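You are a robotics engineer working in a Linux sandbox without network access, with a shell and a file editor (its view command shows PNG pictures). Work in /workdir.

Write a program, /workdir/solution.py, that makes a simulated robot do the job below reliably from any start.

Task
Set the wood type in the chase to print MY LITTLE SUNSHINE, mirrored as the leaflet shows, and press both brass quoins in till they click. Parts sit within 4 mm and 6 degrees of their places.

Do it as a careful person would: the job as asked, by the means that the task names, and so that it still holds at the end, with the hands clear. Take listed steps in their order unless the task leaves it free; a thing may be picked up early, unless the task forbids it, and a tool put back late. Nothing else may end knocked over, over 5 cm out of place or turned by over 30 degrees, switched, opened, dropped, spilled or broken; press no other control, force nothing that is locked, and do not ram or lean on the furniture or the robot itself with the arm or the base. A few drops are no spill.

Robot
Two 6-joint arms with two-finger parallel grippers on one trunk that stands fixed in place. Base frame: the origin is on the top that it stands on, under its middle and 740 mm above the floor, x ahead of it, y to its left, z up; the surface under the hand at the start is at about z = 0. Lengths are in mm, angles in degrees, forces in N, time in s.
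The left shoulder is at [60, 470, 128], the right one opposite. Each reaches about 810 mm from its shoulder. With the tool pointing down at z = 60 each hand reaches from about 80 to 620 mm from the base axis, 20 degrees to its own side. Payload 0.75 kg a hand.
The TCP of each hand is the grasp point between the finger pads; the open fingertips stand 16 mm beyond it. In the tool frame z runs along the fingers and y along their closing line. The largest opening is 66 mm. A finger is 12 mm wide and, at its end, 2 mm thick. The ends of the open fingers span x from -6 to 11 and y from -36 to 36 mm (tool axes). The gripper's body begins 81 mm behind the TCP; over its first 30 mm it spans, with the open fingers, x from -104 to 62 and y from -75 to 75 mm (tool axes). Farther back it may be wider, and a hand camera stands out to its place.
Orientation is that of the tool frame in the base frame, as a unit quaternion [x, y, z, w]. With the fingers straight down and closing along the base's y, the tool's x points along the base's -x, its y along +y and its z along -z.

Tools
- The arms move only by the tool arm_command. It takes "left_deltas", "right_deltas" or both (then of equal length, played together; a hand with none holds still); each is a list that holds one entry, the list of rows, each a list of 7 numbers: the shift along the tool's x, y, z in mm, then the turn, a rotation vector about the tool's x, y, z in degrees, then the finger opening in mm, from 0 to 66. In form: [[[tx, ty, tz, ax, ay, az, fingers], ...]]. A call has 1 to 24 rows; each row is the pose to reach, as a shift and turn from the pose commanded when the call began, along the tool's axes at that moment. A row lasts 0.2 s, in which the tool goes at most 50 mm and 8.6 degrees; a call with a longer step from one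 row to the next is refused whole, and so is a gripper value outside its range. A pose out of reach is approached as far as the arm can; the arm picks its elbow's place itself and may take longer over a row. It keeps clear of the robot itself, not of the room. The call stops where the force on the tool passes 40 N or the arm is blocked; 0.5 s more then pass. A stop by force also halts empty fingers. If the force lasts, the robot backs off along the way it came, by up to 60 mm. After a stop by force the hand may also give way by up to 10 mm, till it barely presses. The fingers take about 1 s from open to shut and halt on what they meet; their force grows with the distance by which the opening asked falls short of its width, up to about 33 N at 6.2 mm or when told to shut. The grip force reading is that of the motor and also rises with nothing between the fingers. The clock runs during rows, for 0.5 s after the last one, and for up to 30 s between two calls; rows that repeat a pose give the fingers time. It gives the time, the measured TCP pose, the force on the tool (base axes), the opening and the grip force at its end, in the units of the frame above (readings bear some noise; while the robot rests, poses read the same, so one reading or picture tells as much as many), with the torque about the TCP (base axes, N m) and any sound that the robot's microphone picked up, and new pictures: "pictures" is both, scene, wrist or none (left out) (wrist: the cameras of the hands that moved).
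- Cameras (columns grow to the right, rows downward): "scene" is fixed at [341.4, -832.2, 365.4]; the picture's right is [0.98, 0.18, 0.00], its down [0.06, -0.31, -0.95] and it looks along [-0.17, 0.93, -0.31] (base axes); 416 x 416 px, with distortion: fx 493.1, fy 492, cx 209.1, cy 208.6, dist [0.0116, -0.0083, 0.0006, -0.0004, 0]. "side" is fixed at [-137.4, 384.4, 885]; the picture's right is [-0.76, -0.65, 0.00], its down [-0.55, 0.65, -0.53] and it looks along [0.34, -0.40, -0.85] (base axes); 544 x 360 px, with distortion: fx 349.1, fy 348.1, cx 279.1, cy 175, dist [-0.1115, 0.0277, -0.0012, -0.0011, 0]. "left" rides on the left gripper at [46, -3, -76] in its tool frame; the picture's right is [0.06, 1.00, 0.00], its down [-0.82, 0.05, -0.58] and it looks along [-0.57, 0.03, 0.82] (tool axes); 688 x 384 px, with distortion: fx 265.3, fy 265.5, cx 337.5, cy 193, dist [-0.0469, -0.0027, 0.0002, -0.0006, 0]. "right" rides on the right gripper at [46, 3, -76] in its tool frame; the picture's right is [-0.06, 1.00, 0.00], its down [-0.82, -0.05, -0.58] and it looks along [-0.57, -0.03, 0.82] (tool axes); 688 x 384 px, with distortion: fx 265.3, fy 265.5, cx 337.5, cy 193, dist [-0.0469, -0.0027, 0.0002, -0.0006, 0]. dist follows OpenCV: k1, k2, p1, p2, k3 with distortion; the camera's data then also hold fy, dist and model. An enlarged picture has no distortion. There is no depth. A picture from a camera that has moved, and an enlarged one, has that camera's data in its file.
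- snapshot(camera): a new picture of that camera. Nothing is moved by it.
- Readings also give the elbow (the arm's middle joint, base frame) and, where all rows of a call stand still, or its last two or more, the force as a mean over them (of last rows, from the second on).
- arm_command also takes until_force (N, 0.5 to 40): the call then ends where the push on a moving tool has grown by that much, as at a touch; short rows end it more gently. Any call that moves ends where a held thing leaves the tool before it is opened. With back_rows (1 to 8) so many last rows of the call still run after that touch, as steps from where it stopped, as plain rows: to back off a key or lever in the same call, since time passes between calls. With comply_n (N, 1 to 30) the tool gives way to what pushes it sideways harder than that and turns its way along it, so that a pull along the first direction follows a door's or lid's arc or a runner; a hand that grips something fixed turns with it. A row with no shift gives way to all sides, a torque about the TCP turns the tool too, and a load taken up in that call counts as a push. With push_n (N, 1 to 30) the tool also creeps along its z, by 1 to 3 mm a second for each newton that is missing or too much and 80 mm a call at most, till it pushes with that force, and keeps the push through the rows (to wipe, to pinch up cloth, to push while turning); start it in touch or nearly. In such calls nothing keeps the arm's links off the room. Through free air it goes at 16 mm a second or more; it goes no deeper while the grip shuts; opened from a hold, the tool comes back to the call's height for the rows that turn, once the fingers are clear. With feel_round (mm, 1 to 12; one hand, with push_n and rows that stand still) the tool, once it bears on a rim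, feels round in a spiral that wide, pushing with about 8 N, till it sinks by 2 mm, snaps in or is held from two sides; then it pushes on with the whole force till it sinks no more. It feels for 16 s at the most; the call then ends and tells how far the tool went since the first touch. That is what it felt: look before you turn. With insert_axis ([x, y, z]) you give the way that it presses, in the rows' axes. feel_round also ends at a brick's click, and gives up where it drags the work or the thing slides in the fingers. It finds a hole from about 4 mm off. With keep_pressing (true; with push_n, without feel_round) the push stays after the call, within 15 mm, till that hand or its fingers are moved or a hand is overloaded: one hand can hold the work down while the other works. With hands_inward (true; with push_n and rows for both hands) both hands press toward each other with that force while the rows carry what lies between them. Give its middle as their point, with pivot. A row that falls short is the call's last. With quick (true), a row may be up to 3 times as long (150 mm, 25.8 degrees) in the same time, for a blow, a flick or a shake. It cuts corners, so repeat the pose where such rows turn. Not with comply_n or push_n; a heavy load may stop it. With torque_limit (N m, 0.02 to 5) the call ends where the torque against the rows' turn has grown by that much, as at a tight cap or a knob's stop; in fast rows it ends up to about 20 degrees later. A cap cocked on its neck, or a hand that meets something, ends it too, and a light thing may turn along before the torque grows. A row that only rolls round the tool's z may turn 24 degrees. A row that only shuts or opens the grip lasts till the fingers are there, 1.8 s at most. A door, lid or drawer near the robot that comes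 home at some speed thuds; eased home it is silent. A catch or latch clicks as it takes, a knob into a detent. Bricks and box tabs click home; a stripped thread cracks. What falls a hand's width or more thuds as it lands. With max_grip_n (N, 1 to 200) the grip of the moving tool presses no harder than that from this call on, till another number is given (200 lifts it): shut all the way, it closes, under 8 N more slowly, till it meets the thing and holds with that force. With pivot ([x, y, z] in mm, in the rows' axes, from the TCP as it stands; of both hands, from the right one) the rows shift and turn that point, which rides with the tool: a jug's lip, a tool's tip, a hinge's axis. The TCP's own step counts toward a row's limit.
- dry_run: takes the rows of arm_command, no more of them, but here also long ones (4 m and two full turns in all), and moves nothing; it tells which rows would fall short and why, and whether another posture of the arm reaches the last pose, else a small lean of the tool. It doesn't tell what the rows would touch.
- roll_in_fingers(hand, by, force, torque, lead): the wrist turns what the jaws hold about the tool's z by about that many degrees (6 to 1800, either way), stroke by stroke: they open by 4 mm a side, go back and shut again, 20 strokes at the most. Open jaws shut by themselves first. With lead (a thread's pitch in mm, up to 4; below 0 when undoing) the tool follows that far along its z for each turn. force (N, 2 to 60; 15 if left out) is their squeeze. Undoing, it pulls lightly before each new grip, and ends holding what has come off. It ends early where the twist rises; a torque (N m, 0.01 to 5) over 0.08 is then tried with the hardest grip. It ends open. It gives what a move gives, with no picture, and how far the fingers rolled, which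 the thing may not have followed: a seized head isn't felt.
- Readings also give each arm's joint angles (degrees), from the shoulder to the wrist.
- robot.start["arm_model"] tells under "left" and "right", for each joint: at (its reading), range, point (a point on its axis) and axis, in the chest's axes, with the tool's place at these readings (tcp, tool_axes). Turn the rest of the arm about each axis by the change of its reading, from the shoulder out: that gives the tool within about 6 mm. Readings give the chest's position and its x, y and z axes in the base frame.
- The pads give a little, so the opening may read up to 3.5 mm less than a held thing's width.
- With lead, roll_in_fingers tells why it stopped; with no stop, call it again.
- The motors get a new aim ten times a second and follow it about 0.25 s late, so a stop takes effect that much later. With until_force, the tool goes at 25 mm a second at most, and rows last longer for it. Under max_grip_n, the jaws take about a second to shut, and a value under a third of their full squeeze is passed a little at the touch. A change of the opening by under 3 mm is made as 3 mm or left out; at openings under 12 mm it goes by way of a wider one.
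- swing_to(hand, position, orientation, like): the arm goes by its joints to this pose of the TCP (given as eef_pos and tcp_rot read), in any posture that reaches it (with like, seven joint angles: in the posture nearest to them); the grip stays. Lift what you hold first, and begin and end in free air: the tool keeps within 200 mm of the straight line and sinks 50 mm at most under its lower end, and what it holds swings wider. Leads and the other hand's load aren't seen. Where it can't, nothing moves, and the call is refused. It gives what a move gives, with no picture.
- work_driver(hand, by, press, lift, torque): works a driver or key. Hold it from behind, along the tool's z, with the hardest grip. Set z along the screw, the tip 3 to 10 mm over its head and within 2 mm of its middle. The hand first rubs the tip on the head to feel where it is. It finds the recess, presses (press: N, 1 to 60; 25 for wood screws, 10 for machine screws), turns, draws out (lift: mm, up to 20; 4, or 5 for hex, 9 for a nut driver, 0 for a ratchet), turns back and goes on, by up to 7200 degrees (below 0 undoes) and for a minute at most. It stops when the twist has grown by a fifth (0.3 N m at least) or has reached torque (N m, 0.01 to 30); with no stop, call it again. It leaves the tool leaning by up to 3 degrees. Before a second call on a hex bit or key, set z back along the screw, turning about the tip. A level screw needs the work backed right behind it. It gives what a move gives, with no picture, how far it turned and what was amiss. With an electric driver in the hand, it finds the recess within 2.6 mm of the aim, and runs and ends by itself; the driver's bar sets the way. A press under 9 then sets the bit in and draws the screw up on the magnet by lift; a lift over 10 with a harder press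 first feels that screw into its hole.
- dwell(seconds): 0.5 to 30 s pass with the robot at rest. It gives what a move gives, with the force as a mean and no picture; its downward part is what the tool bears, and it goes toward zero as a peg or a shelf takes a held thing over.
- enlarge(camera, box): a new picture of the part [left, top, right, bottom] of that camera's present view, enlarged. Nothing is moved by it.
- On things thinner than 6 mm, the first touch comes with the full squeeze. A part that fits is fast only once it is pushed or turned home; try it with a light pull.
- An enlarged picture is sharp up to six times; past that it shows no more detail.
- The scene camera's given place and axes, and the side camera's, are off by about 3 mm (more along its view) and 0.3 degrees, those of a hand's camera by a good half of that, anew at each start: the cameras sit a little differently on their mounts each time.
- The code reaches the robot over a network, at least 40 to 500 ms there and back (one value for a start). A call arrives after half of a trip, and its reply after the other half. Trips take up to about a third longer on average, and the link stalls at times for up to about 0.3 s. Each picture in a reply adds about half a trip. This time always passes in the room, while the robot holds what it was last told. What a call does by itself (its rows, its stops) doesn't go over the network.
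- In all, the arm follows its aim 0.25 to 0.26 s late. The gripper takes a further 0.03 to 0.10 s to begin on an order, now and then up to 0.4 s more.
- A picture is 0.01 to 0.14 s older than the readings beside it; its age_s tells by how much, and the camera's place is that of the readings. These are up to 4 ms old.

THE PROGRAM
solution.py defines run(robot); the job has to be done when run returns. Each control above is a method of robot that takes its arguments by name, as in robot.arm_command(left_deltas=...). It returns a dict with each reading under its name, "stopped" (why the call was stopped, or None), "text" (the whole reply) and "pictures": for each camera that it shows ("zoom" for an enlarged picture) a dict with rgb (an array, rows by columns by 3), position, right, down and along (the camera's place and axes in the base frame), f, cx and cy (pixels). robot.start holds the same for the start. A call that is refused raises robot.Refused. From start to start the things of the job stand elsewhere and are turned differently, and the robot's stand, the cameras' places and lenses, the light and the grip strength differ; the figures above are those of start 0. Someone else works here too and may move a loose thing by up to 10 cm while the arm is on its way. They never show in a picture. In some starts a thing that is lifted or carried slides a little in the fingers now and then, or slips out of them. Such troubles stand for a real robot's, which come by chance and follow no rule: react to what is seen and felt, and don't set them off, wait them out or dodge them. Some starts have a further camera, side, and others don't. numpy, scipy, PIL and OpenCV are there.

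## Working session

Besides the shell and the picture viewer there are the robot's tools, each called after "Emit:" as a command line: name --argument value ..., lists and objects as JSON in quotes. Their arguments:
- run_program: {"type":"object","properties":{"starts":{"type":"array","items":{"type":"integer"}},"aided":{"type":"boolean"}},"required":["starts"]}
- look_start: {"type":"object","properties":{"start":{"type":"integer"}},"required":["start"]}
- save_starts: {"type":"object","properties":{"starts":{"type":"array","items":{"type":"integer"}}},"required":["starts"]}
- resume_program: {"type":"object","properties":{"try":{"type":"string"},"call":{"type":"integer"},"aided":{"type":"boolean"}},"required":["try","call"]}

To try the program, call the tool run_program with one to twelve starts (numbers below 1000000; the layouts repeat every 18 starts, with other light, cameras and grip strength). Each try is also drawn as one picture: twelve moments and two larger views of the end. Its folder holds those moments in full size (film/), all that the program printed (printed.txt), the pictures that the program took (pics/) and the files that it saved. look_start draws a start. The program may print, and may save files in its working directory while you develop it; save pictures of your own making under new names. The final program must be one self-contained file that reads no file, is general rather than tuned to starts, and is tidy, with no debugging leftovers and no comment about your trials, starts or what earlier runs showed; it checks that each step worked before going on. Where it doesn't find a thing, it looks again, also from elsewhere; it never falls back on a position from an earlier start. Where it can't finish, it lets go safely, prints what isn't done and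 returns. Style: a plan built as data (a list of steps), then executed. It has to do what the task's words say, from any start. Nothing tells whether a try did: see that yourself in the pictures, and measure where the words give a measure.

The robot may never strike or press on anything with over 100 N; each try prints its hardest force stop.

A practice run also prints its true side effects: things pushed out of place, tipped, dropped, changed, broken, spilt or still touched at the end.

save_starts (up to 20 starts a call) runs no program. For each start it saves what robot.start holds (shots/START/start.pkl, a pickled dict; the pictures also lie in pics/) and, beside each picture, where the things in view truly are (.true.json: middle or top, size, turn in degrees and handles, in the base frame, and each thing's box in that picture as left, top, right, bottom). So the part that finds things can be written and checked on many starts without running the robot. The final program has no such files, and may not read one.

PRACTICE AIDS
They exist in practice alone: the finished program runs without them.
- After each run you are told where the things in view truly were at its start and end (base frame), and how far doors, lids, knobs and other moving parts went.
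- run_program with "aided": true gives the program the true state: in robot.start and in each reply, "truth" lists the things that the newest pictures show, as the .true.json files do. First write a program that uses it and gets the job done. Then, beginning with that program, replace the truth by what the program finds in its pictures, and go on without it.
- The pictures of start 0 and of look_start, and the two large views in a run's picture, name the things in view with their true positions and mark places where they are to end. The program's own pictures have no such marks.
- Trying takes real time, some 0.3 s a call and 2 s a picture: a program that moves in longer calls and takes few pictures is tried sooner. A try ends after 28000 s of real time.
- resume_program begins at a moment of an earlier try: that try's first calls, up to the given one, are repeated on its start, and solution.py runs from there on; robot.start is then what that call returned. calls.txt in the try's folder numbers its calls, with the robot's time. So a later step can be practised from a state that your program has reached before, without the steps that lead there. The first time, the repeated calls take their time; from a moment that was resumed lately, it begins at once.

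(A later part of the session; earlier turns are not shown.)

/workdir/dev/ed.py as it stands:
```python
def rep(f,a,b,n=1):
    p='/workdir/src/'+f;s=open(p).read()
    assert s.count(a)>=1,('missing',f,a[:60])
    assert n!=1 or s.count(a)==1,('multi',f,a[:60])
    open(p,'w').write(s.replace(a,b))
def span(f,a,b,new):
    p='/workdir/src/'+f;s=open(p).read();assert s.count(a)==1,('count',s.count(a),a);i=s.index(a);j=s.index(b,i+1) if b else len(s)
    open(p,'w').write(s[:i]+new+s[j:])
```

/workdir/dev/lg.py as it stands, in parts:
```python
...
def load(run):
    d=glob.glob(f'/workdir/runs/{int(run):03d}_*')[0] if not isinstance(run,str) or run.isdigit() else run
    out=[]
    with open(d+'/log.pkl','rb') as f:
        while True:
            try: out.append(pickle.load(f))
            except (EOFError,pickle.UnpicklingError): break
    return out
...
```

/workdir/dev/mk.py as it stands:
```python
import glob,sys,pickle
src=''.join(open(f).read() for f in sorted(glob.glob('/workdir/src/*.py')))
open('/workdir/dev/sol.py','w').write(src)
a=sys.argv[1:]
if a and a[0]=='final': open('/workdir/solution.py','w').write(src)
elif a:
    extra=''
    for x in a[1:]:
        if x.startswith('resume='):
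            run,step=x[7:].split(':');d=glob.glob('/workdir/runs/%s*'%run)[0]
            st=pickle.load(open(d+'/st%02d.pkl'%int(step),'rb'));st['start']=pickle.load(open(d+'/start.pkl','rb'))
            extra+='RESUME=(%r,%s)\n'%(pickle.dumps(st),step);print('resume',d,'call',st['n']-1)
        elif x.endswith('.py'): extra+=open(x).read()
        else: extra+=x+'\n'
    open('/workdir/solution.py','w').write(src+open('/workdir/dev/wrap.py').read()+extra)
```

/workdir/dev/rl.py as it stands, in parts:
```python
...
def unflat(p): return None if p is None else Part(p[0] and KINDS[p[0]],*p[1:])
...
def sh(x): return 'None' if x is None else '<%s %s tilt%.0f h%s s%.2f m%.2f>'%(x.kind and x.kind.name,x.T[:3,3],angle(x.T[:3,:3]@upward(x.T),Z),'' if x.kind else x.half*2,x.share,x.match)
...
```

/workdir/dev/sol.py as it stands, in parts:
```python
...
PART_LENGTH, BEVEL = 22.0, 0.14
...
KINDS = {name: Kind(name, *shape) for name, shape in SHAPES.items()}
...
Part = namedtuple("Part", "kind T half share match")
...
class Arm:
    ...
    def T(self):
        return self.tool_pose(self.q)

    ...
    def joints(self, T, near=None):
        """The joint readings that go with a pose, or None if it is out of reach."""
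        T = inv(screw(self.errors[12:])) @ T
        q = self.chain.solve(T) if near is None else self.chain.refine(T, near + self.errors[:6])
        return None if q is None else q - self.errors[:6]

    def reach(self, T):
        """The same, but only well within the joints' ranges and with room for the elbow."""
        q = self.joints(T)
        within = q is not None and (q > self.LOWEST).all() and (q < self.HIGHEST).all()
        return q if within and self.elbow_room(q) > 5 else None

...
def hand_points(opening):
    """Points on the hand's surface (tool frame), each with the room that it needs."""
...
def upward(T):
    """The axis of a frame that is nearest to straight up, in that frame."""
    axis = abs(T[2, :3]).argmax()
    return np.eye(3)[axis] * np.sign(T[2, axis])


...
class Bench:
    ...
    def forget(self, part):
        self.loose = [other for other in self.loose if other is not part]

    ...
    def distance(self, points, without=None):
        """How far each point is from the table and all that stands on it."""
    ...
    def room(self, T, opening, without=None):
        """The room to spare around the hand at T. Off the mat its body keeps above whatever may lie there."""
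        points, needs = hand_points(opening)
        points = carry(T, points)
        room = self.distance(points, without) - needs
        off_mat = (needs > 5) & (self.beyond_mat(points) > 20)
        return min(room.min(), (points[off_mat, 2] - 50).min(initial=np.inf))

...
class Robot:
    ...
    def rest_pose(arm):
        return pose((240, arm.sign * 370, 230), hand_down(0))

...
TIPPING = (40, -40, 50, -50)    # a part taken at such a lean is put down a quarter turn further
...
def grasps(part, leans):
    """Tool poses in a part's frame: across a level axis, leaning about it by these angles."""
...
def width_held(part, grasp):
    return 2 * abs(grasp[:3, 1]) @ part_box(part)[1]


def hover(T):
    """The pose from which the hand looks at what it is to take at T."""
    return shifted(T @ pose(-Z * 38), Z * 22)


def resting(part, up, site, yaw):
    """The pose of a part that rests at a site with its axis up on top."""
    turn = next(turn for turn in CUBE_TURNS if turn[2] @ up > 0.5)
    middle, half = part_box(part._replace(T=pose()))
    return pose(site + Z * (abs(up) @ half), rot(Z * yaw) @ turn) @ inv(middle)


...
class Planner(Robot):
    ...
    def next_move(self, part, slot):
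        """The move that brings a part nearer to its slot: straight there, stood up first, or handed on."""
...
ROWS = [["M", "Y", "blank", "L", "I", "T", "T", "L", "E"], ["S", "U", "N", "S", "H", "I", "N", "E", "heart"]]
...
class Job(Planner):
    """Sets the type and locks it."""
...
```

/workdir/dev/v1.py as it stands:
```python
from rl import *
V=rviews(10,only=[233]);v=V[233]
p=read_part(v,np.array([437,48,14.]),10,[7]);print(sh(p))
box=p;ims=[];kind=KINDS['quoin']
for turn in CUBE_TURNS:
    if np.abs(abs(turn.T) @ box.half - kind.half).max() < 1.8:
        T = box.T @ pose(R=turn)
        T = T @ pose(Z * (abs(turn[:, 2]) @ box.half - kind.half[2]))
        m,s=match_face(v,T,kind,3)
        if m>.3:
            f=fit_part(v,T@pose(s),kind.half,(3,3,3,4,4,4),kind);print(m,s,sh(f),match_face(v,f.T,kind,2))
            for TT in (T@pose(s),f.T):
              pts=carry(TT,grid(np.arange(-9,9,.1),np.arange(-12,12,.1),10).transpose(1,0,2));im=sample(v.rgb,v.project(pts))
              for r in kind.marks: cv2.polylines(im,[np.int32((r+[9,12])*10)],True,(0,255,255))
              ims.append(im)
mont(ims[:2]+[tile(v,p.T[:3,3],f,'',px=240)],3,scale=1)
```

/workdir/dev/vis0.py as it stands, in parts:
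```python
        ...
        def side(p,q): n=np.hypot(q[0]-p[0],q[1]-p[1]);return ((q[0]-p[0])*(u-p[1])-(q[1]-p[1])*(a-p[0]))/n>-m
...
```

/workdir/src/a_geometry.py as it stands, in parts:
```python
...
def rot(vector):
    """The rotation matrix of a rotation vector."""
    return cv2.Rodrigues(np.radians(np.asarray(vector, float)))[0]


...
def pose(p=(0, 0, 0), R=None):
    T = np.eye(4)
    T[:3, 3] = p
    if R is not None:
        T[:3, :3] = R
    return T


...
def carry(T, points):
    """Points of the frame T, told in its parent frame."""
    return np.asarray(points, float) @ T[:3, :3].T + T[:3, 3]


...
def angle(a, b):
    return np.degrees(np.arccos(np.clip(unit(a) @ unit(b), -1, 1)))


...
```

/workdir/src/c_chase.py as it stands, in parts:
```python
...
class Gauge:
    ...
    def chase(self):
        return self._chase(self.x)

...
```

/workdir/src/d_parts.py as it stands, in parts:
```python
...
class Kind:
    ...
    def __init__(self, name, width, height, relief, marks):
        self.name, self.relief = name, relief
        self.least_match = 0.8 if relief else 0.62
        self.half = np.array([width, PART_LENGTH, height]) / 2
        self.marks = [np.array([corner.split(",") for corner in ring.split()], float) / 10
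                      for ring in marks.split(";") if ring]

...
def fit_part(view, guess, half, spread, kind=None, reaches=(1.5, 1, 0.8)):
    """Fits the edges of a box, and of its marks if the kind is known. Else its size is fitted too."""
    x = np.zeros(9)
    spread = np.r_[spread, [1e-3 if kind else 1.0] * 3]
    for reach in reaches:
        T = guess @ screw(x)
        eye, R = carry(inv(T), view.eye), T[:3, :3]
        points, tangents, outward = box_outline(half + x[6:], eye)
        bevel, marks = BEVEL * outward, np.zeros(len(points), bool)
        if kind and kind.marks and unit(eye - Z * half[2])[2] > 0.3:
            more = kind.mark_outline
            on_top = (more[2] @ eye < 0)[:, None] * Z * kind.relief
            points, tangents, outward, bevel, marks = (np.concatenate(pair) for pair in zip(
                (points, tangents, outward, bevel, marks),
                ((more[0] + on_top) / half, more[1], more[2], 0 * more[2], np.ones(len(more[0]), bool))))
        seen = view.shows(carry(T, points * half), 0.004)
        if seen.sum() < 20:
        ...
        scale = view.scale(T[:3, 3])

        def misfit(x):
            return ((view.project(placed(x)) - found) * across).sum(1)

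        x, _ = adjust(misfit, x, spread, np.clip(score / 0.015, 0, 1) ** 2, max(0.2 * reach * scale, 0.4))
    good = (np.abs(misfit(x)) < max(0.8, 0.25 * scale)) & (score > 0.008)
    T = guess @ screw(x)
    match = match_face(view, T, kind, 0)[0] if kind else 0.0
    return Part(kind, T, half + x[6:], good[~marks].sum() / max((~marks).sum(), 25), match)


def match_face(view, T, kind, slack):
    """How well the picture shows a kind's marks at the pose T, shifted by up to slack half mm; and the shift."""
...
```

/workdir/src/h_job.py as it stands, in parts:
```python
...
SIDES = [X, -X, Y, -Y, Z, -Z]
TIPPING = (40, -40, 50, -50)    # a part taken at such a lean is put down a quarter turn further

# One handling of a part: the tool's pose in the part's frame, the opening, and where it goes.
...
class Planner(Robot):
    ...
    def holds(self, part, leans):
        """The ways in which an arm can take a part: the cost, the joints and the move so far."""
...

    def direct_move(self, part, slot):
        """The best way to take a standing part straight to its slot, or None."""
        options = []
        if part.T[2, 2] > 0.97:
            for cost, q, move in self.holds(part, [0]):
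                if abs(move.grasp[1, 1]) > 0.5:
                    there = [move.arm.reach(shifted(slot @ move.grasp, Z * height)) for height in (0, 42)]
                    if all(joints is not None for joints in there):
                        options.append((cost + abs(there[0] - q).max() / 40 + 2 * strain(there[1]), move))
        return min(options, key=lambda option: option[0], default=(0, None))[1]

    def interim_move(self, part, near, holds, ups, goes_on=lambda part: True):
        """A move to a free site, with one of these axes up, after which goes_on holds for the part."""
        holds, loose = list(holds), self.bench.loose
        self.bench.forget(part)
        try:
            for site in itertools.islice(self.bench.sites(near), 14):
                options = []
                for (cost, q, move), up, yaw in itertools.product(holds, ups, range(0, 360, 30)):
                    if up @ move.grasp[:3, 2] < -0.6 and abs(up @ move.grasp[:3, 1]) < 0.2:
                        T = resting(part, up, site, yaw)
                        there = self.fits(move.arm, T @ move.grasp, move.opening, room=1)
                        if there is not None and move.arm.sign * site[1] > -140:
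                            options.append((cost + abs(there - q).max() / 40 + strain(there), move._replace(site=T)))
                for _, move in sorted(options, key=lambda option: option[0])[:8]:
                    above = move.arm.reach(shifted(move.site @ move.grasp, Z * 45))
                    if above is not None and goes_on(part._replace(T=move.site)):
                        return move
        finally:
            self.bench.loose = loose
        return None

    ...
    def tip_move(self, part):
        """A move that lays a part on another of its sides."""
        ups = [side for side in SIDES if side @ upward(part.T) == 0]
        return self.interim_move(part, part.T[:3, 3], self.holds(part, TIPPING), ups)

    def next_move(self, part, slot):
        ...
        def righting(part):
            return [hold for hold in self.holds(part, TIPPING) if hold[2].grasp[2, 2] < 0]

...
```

```bash
cd /workdir/dev; python - <<'E'
from ed import *
rep('d_parts.py','''        self.least_match = 0.8 if relief else 0.62
''','''        self.least_match, self.bevel = (0.62, 2 * BEVEL) if name == "quoin" else (0.8, BEVEL)
''')
rep('d_parts.py','bevel, marks = BEVEL * outward,','bevel, marks = (kind.bevel if kind else BEVEL) * outward,')
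rep('d_parts.py','match = match_face(view, T, kind, 0)[0]','match = match_face(view, T, kind, 1)[0]')
E
python mk.py dev; python v1.py
```

```text
<quoin [438.2  48.3  12.1] tilt1 h s0.90 m0.68>
0.6809700131416321 [-0.5  0.   0. ] <quoin [438.2  48.3  12.1] tilt1 h s0.88 m0.73> (0.725614607334137, array([ 0. , -0.5,  0. ]))
0.6809700131416321 [0.5 0.  0. ] <quoin [438.2  48.3  12.1] tilt1 h s0.89 m0.73> (0.727355420589447, array([0. , 0.5, 0. ]))
```

Emit:
run_program --starts '[21]'

```text
start 21: the program ran to its end; ended at 1257 s after 846 calls; force stops 0; side effects: none; picture: runs/012_start21/film.png
truly, at the start (base frame, mm): letter m type block middle [88.0, -210.0, 12.0], turned 146.0 degrees; letter y type block middle [360.0, -122.0, 19.0], turned -10.0 degrees; blank spacing block middle [389.0, -412.0, 10.0], turned 139.0 degrees; letter l type block middle [181.0, 273.0, 19.0], turned 92.0 degrees; letter i type block middle [362.0, 308.0, 19.0], turned -131.0 degrees; letter t type block middle [357.0, -262.0, 19.0], turned 50.0 degrees; letter t type block middle [343.0, 73.0, 19.0], turned -174.0 degrees; letter l type block middle [169.0, 311.0, 19.0], turned 146.0 degrees; letter e type block middle [360.0, 6.0, 19.0], turned -8.0 degrees; letter s type block middle [331.0, -65.0, 19.0], turned -171.0 degrees; letter u type block middle [263.0, 294.0, 19.0], turned 83.0 degrees; letter n type block middle [239.0, -140.0, 19.0], turned 61.0 degrees; letter s type block middle [441.0, -75.0, 19.0], turned -17.0 degrees; letter h type block middle [214.0, 338.0, 19.0], turned -71.0 degrees; letter i type block middle [460.0, 113.0, 19.0], turned 15.0 degrees; letter n type block middle [131.0, -153.0, 12.0], turned -55.0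 degrees
truly, at the end (base frame, mm): letter m type block middle [274.0, -91.0, 22.0], turned -90.0 degrees; letter y type block middle [274.0, -73.0, 22.0], turned -90.0 degrees; blank spacing block middle [274.0, -57.0, 20.0], turned 90.0 degrees; letter l type block middle [274.0, -43.0, 22.0], turned -90.0 degrees; letter i type block middle [226.0, -15.0, 22.0], turned 90.0 degrees; letter t type block middle [274.0, 0.0, 22.0], turned -90.0 degrees; letter t type block middle [274.0, -16.0, 22.0], turned -90.0 degrees; letter l type block middle [274.0, 16.0, 22.0], turned -90.0 degrees; letter e type block middle [274.0, 30.0, 22.0], turned -90.0 degrees; letter s type block middle [226.0, -93.0, 22.0], turned -90.0 degrees; letter u type block middle [226.0, -78.0, 22.0], turned -90.0 degrees; letter n type block middle [226.0, -61.0, 22.0], turned 90.0 degrees; letter s type block middle [226.0, -45.0, 22.0], turned -90.0 degrees; letter h type block middle [226.0, -29.0, 22.0], turned -90.0 degrees; letter i type block middle [274.0, -30.0, 22.0], turned -90.0 degrees; letter n type block middle [226.0, 0.0, 22.0], turned 90.0 degrees
Not done (the quoin didn't go into its place): set the quoin of row 1; press the quoin of row 1 in; set the quoin of row 2; press the quoin of row 2 in; take the hands clear
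```

```bash
cd /workdir; T=runs/012_start21/trace.txt; grep -E "=== step|see_in_row|STOP|TEXT.*(click|thud|sound)|pick -> F|put_down" $T | cut -c1-150 | sed 's/  */ /g' | head -60; awk '/step 20/{f=1} f' $T | grep -v TEXT | cut -c1-200 | sed 's/  */ /g'| head -50
```

```text
 0 0.0 === step 0 find the chase and gauge the arms wall 0
 52 115.7 === step 1 find the parts wall 78
 116 205.5 === step 2 set M in row 1 wall 149
 136 237.1 see_in_row V M T[263.4 -86.4 20.8] -> <M [263. -87.2 20.8] tilt0 yaw0 h s0.92 m0.92> 
 136 237.1 === step 3 set Y in row 1 wall 171
 158 269.3 see_in_row V Y T[263.3 -67.9 20.8] -> <Y [263.8 -67.4 20.9] tilt0 yaw1 h s0.92 m0.91> 
 158 269.3 === step 4 set blank in row 1 wall 194
 178 300.6 see_in_row V blank T[263.2 -51.9 20. ] -> <blank [262.4 -50.6 20.1] tilt0 yaw-0 h s0.96 m0.00> 
 178 300.6 === step 5 set L in row 1 wall 216
 198 336.9 see_in_row V L T[263.1 -37.9 20.8] -> <L [262. -39.3 20.8] tilt0 yaw1 h s0.90 m0.95> 
 198 336.9 === step 6 set I in row 1 wall 242
 221 378.8 see_in_row V I T[263. -24.9 20.8] -> <I [262.6 -26.3 20.8] tilt0 yaw-0 h s1.00 m0.97> 
 221 378.8 === step 7 set T in row 1 wall 271
 240 407.1 see_in_row V T T[262.9 -10.9 20.8] -> <T [262.4 -12.2 20.8] tilt0 yaw0 h s0.89 m0.96> 
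 240 407.1 === step 8 set T in row 1 wall 294
 263 444.1 see_in_row V T T[262.8 5.1 20.8] -> <T [262.6 6.5 20.9] tilt0 yaw1 h s0.96 m0.95> 
 263 444.1 === step 9 set L in row 1 wall 333
 272 461.1 put_down <left ax[-0. -1. -0.] z[ 0.5 0. -0.9] o34 site[199.8 178.7 17.8]>
 299 497.3 see_in_row V L T[262.7 20.1 20.8] -> <L [262.4 18.7 20.7] tilt0 yaw0 h s0.87 m0.96> 
 299 497.3 === step 10 set E in row 1 wall 392
 319 527.1 see_in_row V E T[262.7 34.6 20.8] -> <E [262.4 36.2 20.8] tilt0 yaw0 h s0.87 m0.95> 
 319 527.1 === step 11 set S in row 2 wall 427
 341 561.1 see_in_row V S T[215.4 -88.7 20.8] -> <S [215.3 -90. 21. ] tilt0 yaw1 h s0.92 m0.94> 
 341 561.1 === step 12 set U in row 2 wall 462
 361 599.6 see_in_row V U T[215.3 -73.2 20.8] -> <U [215.1 -72.9 20.8] tilt0 yaw0 h s1.00 m0.96> 
 361 599.6 === step 13 set N in row 2 wall 504
 383 632.5 see_in_row V N T[215.2 -56.7 20.8] -> <N [215.6 -57.6 20.9] tilt0 yaw1 h s0.90 m0.95> 
 383 632.5 === step 14 set S in row 2 wall 534
 406 667.6 see_in_row V S T[215.1 -40.7 20.8] -> <S [215.6 -39.7 20.9] tilt0 yaw-1 h s0.96 m0.94> 
 406 667.6 === step 15 set H in row 2 wall 570
 426 701.0 see_in_row V H T[215. -24.7 20.8] -> <H [214.4 -23.7 20.8] tilt0 yaw-0 h s0.89 m0.97> 
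 426 701.0 === step 16 set I in row 2 wall 608
 447 736.3 see_in_row V I T[214.9 -10.2 20.8] -> <I [214.1 -8.6 20.8] tilt0 yaw-0 h s0.98 m0.99> 
 447 736.3 === step 17 set N in row 2 wall 642
 469 774.1 see_in_row V N T[214.8 4.3 20.8] -> <N [215. 3.8 21.1] tilt0 yaw0 h s0.86 m0.97> 
 469 774.1 === step 18 set E in row 2 wall 680
 477 786.9 put_down <right ax[-1. -0. -0.] z[ 0. -0.5 -0.9] o27 site[ 182. -181.4 17.8]>
 509 831.1 see_in_row V E T[214.7 20.3 20.8] -> <E [214.8 20.6 21. ] tilt0 yaw0 h s0.98 m0.96> 
 509 831.1 === step 19 set heart in row 2 wall 739
 532 865.2 see_in_row V heart T[214.6 38.3 20.8] -> <heart [214.1 39.6 20.8] tilt0 yaw1 h s1.00 m0.97> 
 532 865.2 === step 20 set the quoin of row 1 wall 769
 542 879.7 put_down <left ax[-0. -1. -0.] z[1. 0. 0.] o34 site[360.6 39.7 15. ]>
 562 905.2 put_down <left ax[-0. -1. -0.] z[1. 0. 0.] o34 site[360.6 39.7 15. ]>
 584 932.1 put_down <left ax[-0. -1. -0.] z[1. 0. 0.] o34 site[360.6 39.7 15. ]>
 604 956.5 put_down <left ax[-0. -1. -0.] z[1. 0. 0.] o34 site[360.6 39.7 15. ]>
 625 982.3 put_down <left ax[-0. -1. -0.] z[1. 0. 0.] o34 site[360.6 39.7 15. ]>
 643 1004.4 put_down <left ax[-0. -1. -0.] z[1. 0. 0.] o34 site[360.6 39.7 15. ]>
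 662 1027.8 put_down <left ax[-0. -1. -0.] z[1. 0. 0.] o34 site[360.6 39.7 15. ]>
 680 1051.3 put_down <left ax[0. 1. 0.] z[0.9 0. 0.3] o34 site[361.1 -40.3 15. ]>
 700 1076.7 put_down <left ax[0. 1. 0.] z[0.9 0. 0.3] o34 site[361.1 -40.3 15. ]>
 718 1099.0 put_down <left ax[0. 1. 0.] z[0.9 0. 0.3] o34 site[361.1 -40.3 15. ]>
 738 1123.8 put_down <left ax[0. 1. 0.] z[0.9 0. 0.3] o34 site[361.1 -40.3 15. ]>
 756 1146.3 put_down <left ax[0. 1. 0.] z[0.9 0. 0.3] o34 site[361.1 -40.3 15. ]>
 776 1170.9 put_down <left ax[0. 1. 0.] z[0.9 0. 0.3] o34 site[361.1 -40.3 15. ]>
 796 1196.2 put_down <left ax[0. 1. 0.] z[0.9 0. 0.3] o34 site[361.1 -40.3 15. ]>
 816 1220.7 put_down <left ax[0. 1. 0.] z[0.9 0. 0.3] o34 site[361.1 -40.3 15. ]>
 836 1245.8 put_down <left ax[0. 1. 0.] z[0.9 0. 0.3] o34 site[361.1 -40.3 15. ]>
 532 865.2 === step 20 set the quoin of row 1 wall 769
 532 865.2 set_part 0 quoin
 532 865.2 next_move <quoin [386.4 34.5 15. ] tilt90 yaw-143 h s0.85 m0.88> T[262.5 51.7 20. ] -> <left ax[-0. -1. -0.] z[1. 0. 0.] o34 site[360.6 39.7 15. ]> 
 532 865.2 pick <quoin [386.4 34.5 15. ] tilt90 yaw-143 h s0.85 m0.88> <left ax[-0. -1. -0.] z[1. 0. 0.] o34 site[360.6 39.7 15. ]>
 534 868.8 observe left [386.4 34.5 15. ] <quoin [386.4 34.5 15. ] tilt90 yaw-143 h s0.85 m0.88> -> (<quoin [387.3 33.2 14.7] tilt90 yaw-144 h s0.92 m0.00> V) 
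 535 870.8 glide T[389.1 30.8 49.7] -> None off[-1.4 1.3 -3.8] F[ 3.4 -4.2 5.3] w36.3 
 535 870.8 settle T[389.1 30.8 49.7] (1.5 1.5 4) 2 -> True off[-1.4 1.3 -3.8] 
 536 872.1 glide T[389.1 30.8 31.7] -> None off[-0.8 1.4 -2.3] F[ 2.6 -2.7 4.6] w32.9 
 539 875.7 settle T[389.1 30.8 31.7] 1.2 3 -> False off[-1.3 1.5 -2.4] 
 542 879.7 glide T[389.1 30.8 39.7] T[389.1 30.8 70.5] -> None off[0.3 0.3 1.1] F[-2.1 1.9 -8.6] w21.1 
 542 879.7 pick -> True 
 542 879.7 put_down <left ax[-0. -1. -0.] z[1. 0. 0.] o34 site[360.6 39.7 15. ]>
 544 881.9 measure_held left -> <quoin [ 1.7 1. 15.3] tilt90 yaw-90 h s0.82 m0.85> rot[ 0.5 -0.3 -0.3] 
 545 883.8 glide T[361.6 37.8 35.3] -> None off[-1.1 2.2 -3. ] F[-0.9 3. 4.5] w21.1 
 546 885.0 settle T[361.6 37.8 35.3] 2 2 -> True off[0.1 0.2 1.3] 
 547 886.6 glide T[361.6 37.8 29.3] -> None off[-0.8 1.1 -1. ] F[ 10. -11.2 14.7] w21.1 
 550 889.6 glide T[361.6 37.8 48.3] -> None off[ 0.4 -1. 1.3] F[-0.7 0.6 -9. ] w34.0 
 551 891.2 glide T[361.6 37.4 90.3] -> None off[-0.8 -0.7 0.4] F[ 0.8 0.3 -8.1] w65.9 
 552 891.2 observe left [360.6 39.7 15. ] <quoin [360.6 39.7 15. ] tilt90 yaw-120 h s0.82 m0.85> 14 -> (<quoin [359.5 41.1 14.8] tilt90 yaw-120 h s0.95 m0.00> V) 
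 552 891.2 next_move <quoin [359.5 41.1 14.8] tilt90 yaw-120 h s0.95 m0.00> T[262.5 51.7 20. ] -> <left ax[-0. -1. -0.] z[1. 0. 0.] o34 site[360.6 39.7 15. ]> 
 552 891.2 pick <quoin [359.5 41.1 14.8] tilt90 yaw-120 h s0.95 m0.00> <left ax[-0. -1. -0.] z[1. 0. 0.] o34 site[360.6 39.7 15. ]>
 554 894.2 observe left [359.5 41.1 14.8] <quoin [359.5 41.1 14.8] tilt90 yaw-120 h s0.95 m0.00> -> (<quoin [359.3 41. 14.9] tilt90 yaw-120 h s0.92 m0.00> V) 
 555 896.2 glide T[361.9 39.5 49.9] -> None off[-1. 1.4 -3. ] F[-0.6 -0.2 4.9] w34.4 
 555 896.2 settle T[361.9 39.5 49.9] (1.5 1.5 4) 2 -> True off[-1. 1.4 -3. ] 
 556 897.6 glide T[361.9 39.5 31.9] -> None off[-0.9 0.7 -2.4] F[ 3.6 -3.7 4.8] w34.4 
 559 901.4 settle T[361.9 39.5 31.9] 1.2 3 -> False off[ 0.7 -0. 1.4] 
 562 905.2 glide T[361.9 39.5 39.9] T[361.9 39.5 74.6] -> None off[-0.9 0.2 -0.8] F[ 0.3 0.8 -9.3] w21.1 
 562 905.2 pick -> True 
 562 905.2 put_down <left ax[-0. -1. -0.] z[1. 0. 0.] o34 site[360.6 39.7 15. ]>
 564 906.8 measure_held left -> <quoin [ 3.8 1. 19.7] tilt90 yaw-90 h s0.82 m0.85> rot[ 0.9 0.3 -0.3] 
 565 908.7 glide T[363.2 36.7 39.7] -> None off[-1.5 1.6 -2.4] F[ 3.1 -3.4 5.4] w21.1 
 567 911.1 settle T[363.2 36.7 39.7] 2 2 -> False off[ 0.6 0.3 -0.3] 
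 568 912.5 glide T[363.2 36.7 33.7] -> None off[-0.5 0.9 -0.6] F[ 3.7 -4.1 9.1] w21.1 
 571 915.5 glide T[363.2 36.7 52.7] -> None off[-0.5 0.2 1.4] F[ 4.4 -5.6 -6. ] w34.0 
 572 917.1 glide T[362.7 36.3 94.7] -> None off[-0.8 -0. 0.7] F[-0.4 2.1 -8.8] w65.9 
 573 917.1 observe left [360.6 39.7 15. ] <quoin [360.6 39.7 15. ] tilt90 yaw-120 h s0.82 m0.85> 14 -> (<quoin [360.2 40.8 14.8] tilt90 yaw-120 h s0.87 m0.00> V) 
 573 917.1 next_move <quoin [360.2 40.8 14.8] tilt90 yaw-120 h s0.87 m0.00> T[262.5 51.7 20. ] -> <left ax[-0. -1. -0.] z[1. 0. 0.] o34 site[360.6 39.7 15. ]> 
 573 917.1 pick <quoin [360.2 40.8 14.8] tilt90 yaw-120 h s0.87 m0.00> <left ax[-0. -1. -0.] z[1. 0. 0.] o34 site[360.6 39.7 15. ]>
 575 920.0 observe left [360.2 40.8 14.8] <quoin [360.2 40.8 14.8] tilt90 yaw-120 h s0.87 m0.00> -> (<quoin [360.2 40.6 14.8] tilt90 yaw-120 h s0.95 m0.00> V) 
 576 921.9 glide T[362.8 39.1 49.8] -> None off[-1.1 1.7 -3.1] F[ 2.1 -3.6 6.1] w33.7 
 577 923.1 settle T[362.8 39.1 49.8] (1.5 1.5 4) 2 -> True off[-0.7 1.5 -3.2] 
 578 924.5 glide T[362.8 39.1 31.8] -> None off[-1.6 1.4 -2.4] F[-1.4 2.2 4.2] w33.7 
 581 928.1 settle T[362.8 39.1 31.8] 1.2 3 -> False off[ 0.9 -2.5 3.1] 
 584 932.1 glide T[362.8 39.1 39.8] T[362.8 39.1 76.3] -> None off[-0. 0.4 -0.5] F[-0.4 0.5 -9.4] w21.1 
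 584 932.1 pick -> True 
 584 932.1 put_down <left ax[-0. -1. -0.] z[1. 0. 0.] o34 site[360.6 39.7 15. ]>
 586 933.6 measure_held left -> <quoin [ 5.1 1.1 21.4] tilt91 yaw-90 h s0.84 m0.86> rot[ 0.2 0.6 -0. ] 
 587 935.6 glide T[364.3 36.2 41.4] -> None off[-1.5 1.6 -2.3] F[ 2.7 -2.8 5.4] w21.1 
 588 936.8 settle T[364.3 36.2 41.4] 2 2 -> True off[ 0.6 0.8 -0.1] 
 589 938.4 glide T[364.3 36.2 35.4] -> None off[-0.3 0.3 -0.7] F[ 3.1 -3.4 8.3] w21.1 
```

```bash
cd /workdir/dev; cat > jb.py <<'E'
from rl import *
def job(run,step):
    d=glob.glob('/workdir/runs/%03d_*'%run)[0]
    st=pickle.load(open(d+'/start.pkl','rb'))
    for p in st['pictures'].values(): p['rgb']=np.zeros((384,688,3),np.uint8)
    class R: start=st
    j=Job(R);s=pickle.load(open(d+'/st%02d.pkl'%step,'rb'))['job']
    for a,x in zip(j.arms,s['arms']): vars(a).update(x);a.held=unflat(x['held'])
    j.bench.chase=s['chase'];j.bench.loose=[unflat(p) for p in s['loose']];j.bench.rows=[[unflat(p) for p in r] for r in s['rows']];j.working=next((a for a in j.arms if a.side==s['working']),None)
    return j
def why(j,arm,T,op,part):
    pts,needs=hand_points(op);r=j.bench.distance(carry(T,pts),part)-needs;i=r.argmin()
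    return 'room %.1f at %s -> %s all %.1f q %s %s'%(r[i],pts[i],carry(T,pts[i]),j.bench.room(T,op,part),arm.joints(T),arm.reach(T) is not None)
E
cat > k4.py <<'E'
from jb import *
j=job(12,20)
for part in j.bench.loose:
  if part.kind and part.kind.name=='quoin':
    print(sh(part),part.T[:3,2]*10)
    for g in grasps(part,TIPPING):
        if g[2,2]<0:
            for a in j.arms: print(' ',g[:3,2]*10,g[:3,1],a.side,why(j,a,part.T@g,34,part))
site=np.array([300,200,7.]);a=j.arms[1]
j.bench.loose=[]
for g in grasps(part,TIPPING):
    if g[2,2]<0:
        print(g[:3,2]*10,g[:3,1],[(y,int(j.bench.room(resting(part,Z,site,y)@g,34)),a.reach(resting(part,Z,site,y)@g) is not None) for y in range(0,360,60)])
E
python k4.py
```

```text
<quoin [386.4  34.5  15. ] tilt0 h s0.85 m0.88> [-6.  8. -0.]
  [ 7.7  0.  -6.4] [0. 1. 0.] right room 5.1 at [-2.2 19.5 16. ] -> [368.4  26.   12.6] all 5.1 q None False
  [ 7.7  0.  -6.4] [0. 1. 0.] left room 5.1 at [-2.2 19.5 16. ] -> [368.4  26.   12.6] all 5.1 q [ 51.9  24.  106.6   4.8   6.  182.1] False
  [ 7.7  0.  -6.4] [-0. -1. -0.] right room 5.1 at [  8.2 -19.5  16. ] -> [368.4  26.   12.6] all 5.1 q None False
  [ 7.7  0.  -6.4] [-0. -1. -0.] left room 5.1 at [  8.2 -19.5  16. ] -> [368.4  26.   12.6] all 5.1 q [ 51.9  24.1 105.3   4.7   7.3   2.2] False
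  [ 6.4  0.  -7.7] [0. 1. 0.] right room -11.9 at [-104.  -26.  -85.] -> [319.9 167.2  -1.1] all -11.9 q None False
  [ 6.4  0.  -7.7] [0. 1. 0.] left room -11.9 at [-104.  -26.  -85.] -> [319.9 167.2  -1.1] all -11.9 q [  51.9   24.   113.8    3.   -11.2 -176.1] False
  [ 6.4  0.  -7.7] [-0. -1. -0.] right room 4.5 at [  8.2 -19.5  16. ] -> [368.8  25.5  12. ] all 4.5 q None False
  [ 6.4  0.  -7.7] [-0. -1. -0.] left room 4.5 at [  8.2 -19.5  16. ] -> [368.8  25.5  12. ] all 4.5 q [ 51.9  23.9 112.7   2.7  -9.8   4.2] False
<quoin [439.2  49.9  14.7] tilt0 h s0.80 m0.72> [9.9 1.2 0. ]
  [ 7.7  0.  -6.4] [0. 1. 0.] right room -49.7 at [ -45.  -45. -235.] -> [641.2  27.9 177.1] all -49.7 q None False
  [ 7.7  0.  -6.4] [0. 1. 0.] left room -49.7 at [ -45.  -45. -235.] -> [641.2  27.9 177.1] all -49.7 q None False
  [ 7.7  0.  -6.4] [-0. -1. -0.] right room -48.3 at [  45.   45. -235.] -> [636.7  27.4 181. ] all -48.3 q None False
  [ 7.7  0.  -6.4] [-0. -1. -0.] left room -48.3 at [  45.   45. -235.] -> [636.7  27.4 181. ] all -48.3 q None False
  [ 6.4  0.  -7.7] [0. 1. 0.] right room -47.5 at [ -45.  -75. -100.] -> [566.8 -10.9  53.5] all -51.3 q None False
  [ 6.4  0.  -7.7] [0. 1. 0.] left room -47.5 at [ -45.  -75. -100.] -> [566.8 -10.9  53.5] all -51.3 q None False
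  [ 6.4  0.  -7.7] [-0. -1. -0.] right room -50.8 at [  45.   75. -100.] -> [563.  -11.3  58.1] all -50.8 q None False
  [ 6.4  0.  -7.7] [-0. -1. -0.] left room -50.8 at [  45.   75. -100.] -> [563.  -11.3  58.1] all -50.8 q None False
[ 7.7  0.  -6.4] [0. 1. 0.] [(0, 5, True), (60, 5, True), (120, 5, False), (180, 5, True), (240, 2, True), (300, 5, False)]
[ 7.7  0.  -6.4] [-0. -1. -0.] [(0, -14, True), (60, -44, True), (120, -44, False), (180, -44, True), (240, -14, True), (300, -12, True)]
[ 6.4  0.  -7.7] [0. 1. 0.] [(0, 6, True), (60, 6, True), (120, 6, False), (180, 6, True), (240, 6, True), (300, 6, False)]
[ 6.4  0.  -7.7] [-0. -1. -0.] [(0, 6, True), (60, -14, True), (120, -14, False), (180, -14, True), (240, -3, True), (300, 6, True)]
```

```bash
cd /workdir/dev; python - <<'E'
from ed import *
rep('h_job.py','TIPPING = (40, -40, 50, -50)    # a part taken at such a lean is put down a quarter turn further\n','')
rep('h_job.py','''    def direct_move(''','''    def tipping_holds(self, part):
        """The holds that allow a quarter turn. The hand can lean farther to its camera's side than to the other."""
        up = upward(part.T)
        return [hold for hold in self.holds(part, (-55, -49, -41, -35, 35, 41, 49, 55))
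                if (up @ hold[2].grasp[:3, 0] > 0) == (angle(-up, hold[2].grasp[:3, 2]) < 45)]

    def direct_move(''')
rep('h_job.py','self.holds(part, TIPPING), ups)','self.tipping_holds(part), ups)')
rep('h_job.py','for hold in self.holds(part, TIPPING) if','for hold in self.tipping_holds(part) if')
rep('h_job.py','grasp[:3, 2] < -0.6 and','grasp[:3, 2] < -0.5 and')
E
python mk.py; python - <<'E'
import json,glob
d=json.load(open(glob.glob('/workdir/shots/17/pics/*side*.true.json')[0] if glob.glob('/workdir/shots/17/pics/*side*.true.json') else glob.glob('/workdir/shots/17/pics/*.true.json')[0]))
print(str(d)[:600])
for s in range(18):
    P={}
    for f in glob.glob('/workdir/shots/%d/pics/*.true.json'%s):
        d=json.load(open(f));d=d if isinstance(d,list) else list(d.values())[0]
        for t in d: P[tuple(t.get('middle') or t.get('top'))]=t
    print(s,len(P),end='; ')
E
```

```text
{'time_s': 0.0, 'things': [{'name': 'letter m type block', 'centre': [84.0, -321.0, 10.0], 'size': [19.0, 22.0, 23.0], 'yaw': -80.0, 'tilt': 90, 'foot_top_z': [0.0, 19.0], 'box': [394, 183, 406, 194]}, {'name': 'letter y type block', 'centre': [383.0, -35.0, 19.0], 'size': [18.0, 22.0, 23.0], 'yaw': 77.0, 'tilt': 0, 'foot_top_z': [7.0, 30.0], 'box': [274, 133, 280, 143]}, {'name': 'blank spacing block', 'centre': [-34.0, -122.0, 10.0], 'size': [14.0, 22.0, 20.0], 'yaw': 82.0, 'tilt': 0, 'foot_top_z': [0.0, 20.0], 'box': [355, 244, 363, 254]}, {'name': 'letter l type block', 'centre': [252.0, 2Traceback (most recent call last):
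  File "<stdin>", line 8, in <module>
TypeError: 'float' object is not iterable
```

```bash
cd /workdir/dev; cat > k5.py <<'E'
from jb import *
import json,sys
CH={1:(150,0),13:(150,0),0:(200,0),17:(200,0),2:(300,-50),4:(300,-50)}
def layout(s):
    P={}
    for f in glob.glob('/workdir/shots/%d/pics/*.true.json'%s):
        for t in json.load(open(f))['things']: P[tuple(t['centre'])]=t
    return list(P.values())
def mkpart(t,flip=0):
    w=t['name'].split();name={'blank':'blank','brass':'quoin'}.get(w[0]) or ('heart' if 'heart' in t['name'] else 'quoin' if 'quoin' in t['name'] else w[1].upper())
    k=KINDS[name];R=rot(Z*t['yaw'])
    if t['tilt']>45:
        h=t['foot_top_z'][1]-t['foot_top_z'][0]
        R=R@rot(Y*90*(1-2*flip)) if abs(h-2*k.half[0])<abs(h-22) else R@rot(X*90*(1-2*flip))
        z=t['foot_top_z'][0]+abs(R[2])@k.half
    else: z=t['foot_top_z'][0]+k.half[2]
    return Part(k,pose((*t['centre'][:2],z),R),k.half,1,1)
if __name__=='__main__':
  for s in map(int,sys.argv[1:]):
    class R: start=pickle.load(open('../shots/%d/start.pkl'%s,'rb'))
    j=Job(R);j.bench.chase=pose((*CH.get(s,(250,0)),18));out=[];t0=time.time()
    for a in j.arms: a.q=a.joints(j.rest_pose(a))
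    ts=[t for t in layout(s) if 'block' in t['name'] or 'quoin' in t['name']];j.bench.loose=[mkpart(t,s%2) for t in ts]
    for row,name in [(r,n) for r,ns in enumerate(ROWS) for n in ns]+[(0,'quoin'),(1,'quoin')]:
        slot=j.bench.chase@j.slot(row,KINDS[name]);ps=[p for p in j.bench.loose if p.kind.name==name];seq=''
        if ps:
            part=min(ps,key=lambda p:np.linalg.norm(p.T[:3,3]-slot[:3,3])-500*p.T[2,2]);p0=part.T[:3,3]
            for i in range(6):
                m=j.next_move(part,slot)
                if m is None: seq+='!FAIL%s'%part.T[:3,3];j.bench.forget(part);break
                j.bench.forget(part);j.working=m.arm
                if m.site is None: seq+=m.arm.side[0];break
                seq+='f' if upward(m.site)@upward(part.T)<.5 else 's';part=part._replace(T=m.site);j.bench.loose.append(part)
        j.bench.rows[row].append(Part(KINDS[name],slot,KINDS[name].half,1,1))
        out.append(name+':'+(seq or '-'))
    print(s,len(ts),' '.join(out),'%.0fs'%(time.time()-t0),flush=True)
E
(python k5.py 0 2 4 6 8 10 12 14 16 > o1.txt &  python k5.py 1 3 5 7 9 11 13 15 17 > o2.txt; wait); cat o1.txt o2.txt
```

```text
0 16 M:r Y:l blank:r L:l I:l T:l T:r L:fl E:r S:r U:l N:r S:l H:l I:l N:sr E:- heart:- quoin:- quoin:- 1s
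2 16 M:r Y:r blank:r L:sr I:sr T:sr T:r L:l E:r S:r U:sr N:r S:sr H:sr I:l N:r E:- heart:- quoin:- quoin:- 29s
4 16 M:r Y:r blank:r L:sr I:sr T:sr T:r L:sfl E:r S:r U:sr N:r S:r H:sr I:l N:r E:- heart:- quoin:- quoin:- 23s
6 16 M:r Y:r blank:!FAIL[  7. -99.  10.] L:l I:l T:r T:l L:l E:r S:r U:l N:r S:r H:l I:l N:r E:- heart:- quoin:- quoin:- 1s
8 16 M:r Y:r blank:r L:l I:l T:r T:r L:sfl E:r S:r U:l N:l S:sr H:l I:l N:r E:- heart:- quoin:- quoin:- 2s
10 16 M:r Y:r blank:r L:l I:sl T:r T:l L:fl E:l S:r U:l N:r S:r H:l I:l N:r E:- heart:- quoin:- quoin:- 1s
12 16 M:sfr Y:r blank:r L:l I:l T:l T:r L:fl E:r S:r U:fl N:r S:l H:l I:l N:r E:- heart:- quoin:- quoin:- 2s
14 16 M:r Y:r blank:r L:l I:r T:l T:r L:l E:l S:r U:l N:r S:r H:l I:l N:sfr E:- heart:- quoin:- quoin:- 1s
16 16 M:r Y:sr blank:r L:l I:l T:l T:r L:fl E:r S:r U:l N:r S:r H:l I:l N:sfr E:- heart:- quoin:- quoin:- 2s
1 16 M:sr Y:r blank:r L:sl I:l T:r T:r L:l E:l S:r U:l N:r S:sr H:l I:l N:sr E:- heart:- quoin:- quoin:- 1s
3 16 M:r Y:r blank:r L:l I:l T:l T:r L:l E:l S:r U:l N:r S:r H:l I:l N:r E:- heart:- quoin:- quoin:- 0s
5 16 M:r Y:r blank:sr L:l I:l T:l T:r L:l E:r S:l U:sfl N:r S:l H:l I:l N:r E:- heart:- quoin:- quoin:- 2s
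7 16 M:fr Y:sl blank:r L:l I:r T:l T:r L:l E:r S:r U:sfl N:l S:r H:l I:l N:r E:- heart:- quoin:- quoin:- 2s
9 16 M:r Y:l blank:r L:l I:l T:l T:r L:fl E:r S:r U:l N:sfr S:sr H:sfl I:sfl N:fr E:- heart:- quoin:- quoin:- 3s
11 16 M:r Y:r blank:sr L:l I:l T:l T:r L:sfl E:sl S:r U:l N:r S:r H:l I:l N:r E:- heart:- quoin:- quoin:- 2s
13 16 M:r Y:r blank:r L:l I:l T:r T:l L:sfl E:l S:r U:sl N:r S:r H:l I:l N:sfr E:- heart:- quoin:- quoin:- 2s
15 16 M:r Y:r blank:r L:l I:l T:r T:r L:l E:sl S:r U:sfl N:r S:r H:l I:l N:r E:- heart:- quoin:- quoin:- 2s
17 16 M:sfr Y:r blank:r L:l I:l T:r T:r L:sfl E:r S:r U:l N:r S:r H:l I:l N:r E:- heart:- quoin:- quoin:- 2s
```

```bash
cd /workdir/dev; cat > k6.py <<'E'
from k5 import *
s=6
class R: start=pickle.load(open('../shots/%d/start.pkl'%s,'rb'))
j=Job(R);j.bench.chase=pose((250,0,18))
ts=layout(s);j.bench.loose=[mkpart(t) for t in ts];part=[p for p in j.bench.loose if p.kind.name=='blank'][0];print(part.T)
a=j.arms[0]
for g in grasps(part,(0,-15,15,-30,30)):
    T=part.T@g;print(g[:3,2]*10,g[:3,1],why(j,a,T,width_held(part,g)+6,part),'| hover %.0f'%j.bench.room(hover(T),66),a.reach(hover(T)) is not None)
E
python k6.py | sed 's/  */ /g'; python - <<'E'
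import cv2
im=cv2.imread('/workdir/shots/6/pics/000_scene.png');cv2.imwrite('/workdir/dev/a.png',cv2.resize(im[60:330,0:270],None,fx=1.6,fy=1.6))
E
```

```text
[[ 0.1 1. 0. 7. ]
 [ -1. 0.1 0. -99. ]
 [ 0. 0. 1. 10. ]
 [ 0. 0. 0. 1. ]]
[ 0. 0. -10.] [1. 0. 0.] room -17.5 at [ 0. -75. -70.] -> [ -3.8 -24.7 98.5] all -17.5 q [ 98.6 14.3 111.6 -0.1 54.1 -87.4] True | hover -12 True
[ 0. 0. -10.] [-1. -0. -0.] room -17.5 at [ 0. 75. -70.] -> [ 2.1 -24.1 98.5] all -17.5 q [ 97.7 14.2 111.6 0.1 54.1 91.6] True | hover -11 True
[ 0. 0. -10.] [0. 1. 0.] room -3.2 at [ 60. 0. -68.] -> [ 0.9 -40.8 96.5] all -3.2 q [ 98.1 14. 112. -0. 53.9 -177.9] False | hover 13 False
[ 0. 0. -10.] [-0. -1. -0.] room -28.5 at [-104. 13. -85.] -> [-17.3 7.5 113.5] all -28.5 q [ 98.1 15. 110.5 0. 54.6 2.1] True | hover -19 True
[ 0. -2.6 -9.7] [1. 0. 0.] room -15.0 at [ 0. -75. -70.] -> [ 18.4 -22.4 96.3] all -15.0 q [ 90.1 15.2 111.6 18. 56. -106.5] True | hover 10 True
[ 0. 2.6 -9.7] [-1. -0. -0.] room -13.2 at [-25. 75. -70.] -> [ 3.9 -23.9 102.8] all -13.2 q [106.1 15.9 110.7 -17.5 57.4 110.1] True | hover -8 True
[ 2.6 0. -9.7] [0. 1. 0.] room -25.4 at [ 45. -45. -160.] -> [-46.9 -16.6 171.6] all -25.4 q [ 97.9 23.4 98.4 0.5 73.2 -178.4] False | hover -18 False
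[-2.6 0. -9.7] [-0. -1. -0.] room -13.9 at [-116. 26. -108.] -> [-27.7 -17.8 163.1] all -13.9 q [ 98.5 7.2 123.7 -1.1 34.2 3.3] True | hover 9 True
[ 0. 2.6 -9.7] [1. 0. 0.] room -15.5 at [ 22. -75. -70.] -> [ -4.7 -24.8 100.5] all -15.5 q [107. 16.2 110.5 -17.6 57.5 -69. ] True | hover -8 True
[ 0. -2.6 -9.7] [-1. -0. -0.] room -15.5 at [ 22. 75. -70.] -> [ 3. -24. 100.5] all -15.5 q [ 89.2 15.6 111.5 18.1 56.1 72.6] True | hover 12 True
[-2.6 0. -9.7] [0. 1. 0.] room 10.7 at [ -2.2 -14. 16. ] -> [ -6.6 -104. 11.2] all 10.7 q [ 98.5 6.5 125.1 -1.2 33.4 -176.6] False | hover 46 False
[ 2.6 0. -9.7] [-0. -1. -0.] room -33.2 at [ -68. 13. -100.] -> [-16.4 -0.8 106.2] all -33.2 q [97.9 24.5 96.8 0.5 73.7 1.6] True | hover -22 True
[ 0. -5. -8.7] [1. 0. 0.] room -15.0 at [-25. -75. -70.] -> [ 17.8 -22.5 101. ] all -15.0 q [ 82.3 19. 110.6 33.1 62.5 -122.5] True | hover 15 True
[ 0. 5. -8.7] [-1. -0. -0.] room -13.8 at [ -45. 75. -100.] -> [-17.2 -26.1 137. ] all -13.8 q [113.7 20.2 108.7 -31.7 64.8 124.9] True | hover -8 True
[ 5. 0. -8.7] [0. 1. 0.] room -36.8 at [ 60. 0. -68.] -> [-2.7 -6.6 56.7] all -36.8 q [ 97.7 34. 84.3 0.8 91.6 -178.6] False | hover -28 False
[-5. 0. -8.7] [-0. -1. -0.] room 9.4 at [ 8.2 -14. 16. ] -> [ 21.2 -100.5 9.9] all 6.7 q [ 99. 2.4 136. -7.3 11.8 9.7] False | hover 51 True
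[ 0. 5. -8.7] [1. 0. 0.] room -14.9 at [ 45. -75. -100.] -> [-22.3 -26.7 134. ] all -14.9 q [114.4 20.8 108.4 -31.6 64.9 -54.3] True | hover -11 True
[ 0. -5. -8.7] [-1. -0. -0.] room -10.5 at [ 22. 75. -70.] -> [ 25.6 -21.6 96.5] all -10.5 q [ 81.5 19.6 110.4 33.1 62.6 56.7] True | hover 15 True
[-5. 0. -8.7] [0. 1. 0.] room 9.4 at [ -2.2 -14. 16. ] -> [ -6.6 -103.5 9.9] all -3.5 q [ 99. 2.1 137.3 -8.2 10.7 -169.4] False | hover 51 False
[ 5. 0. -8.7] [-0. -1. -0.] room -25.2 at [ -50. -13. -105.] -> [ 8.7 9.7 90.8] all -25.2 q [97.7 35.2 82.7 0.8 92. 1.4] True | hover -21 True
```

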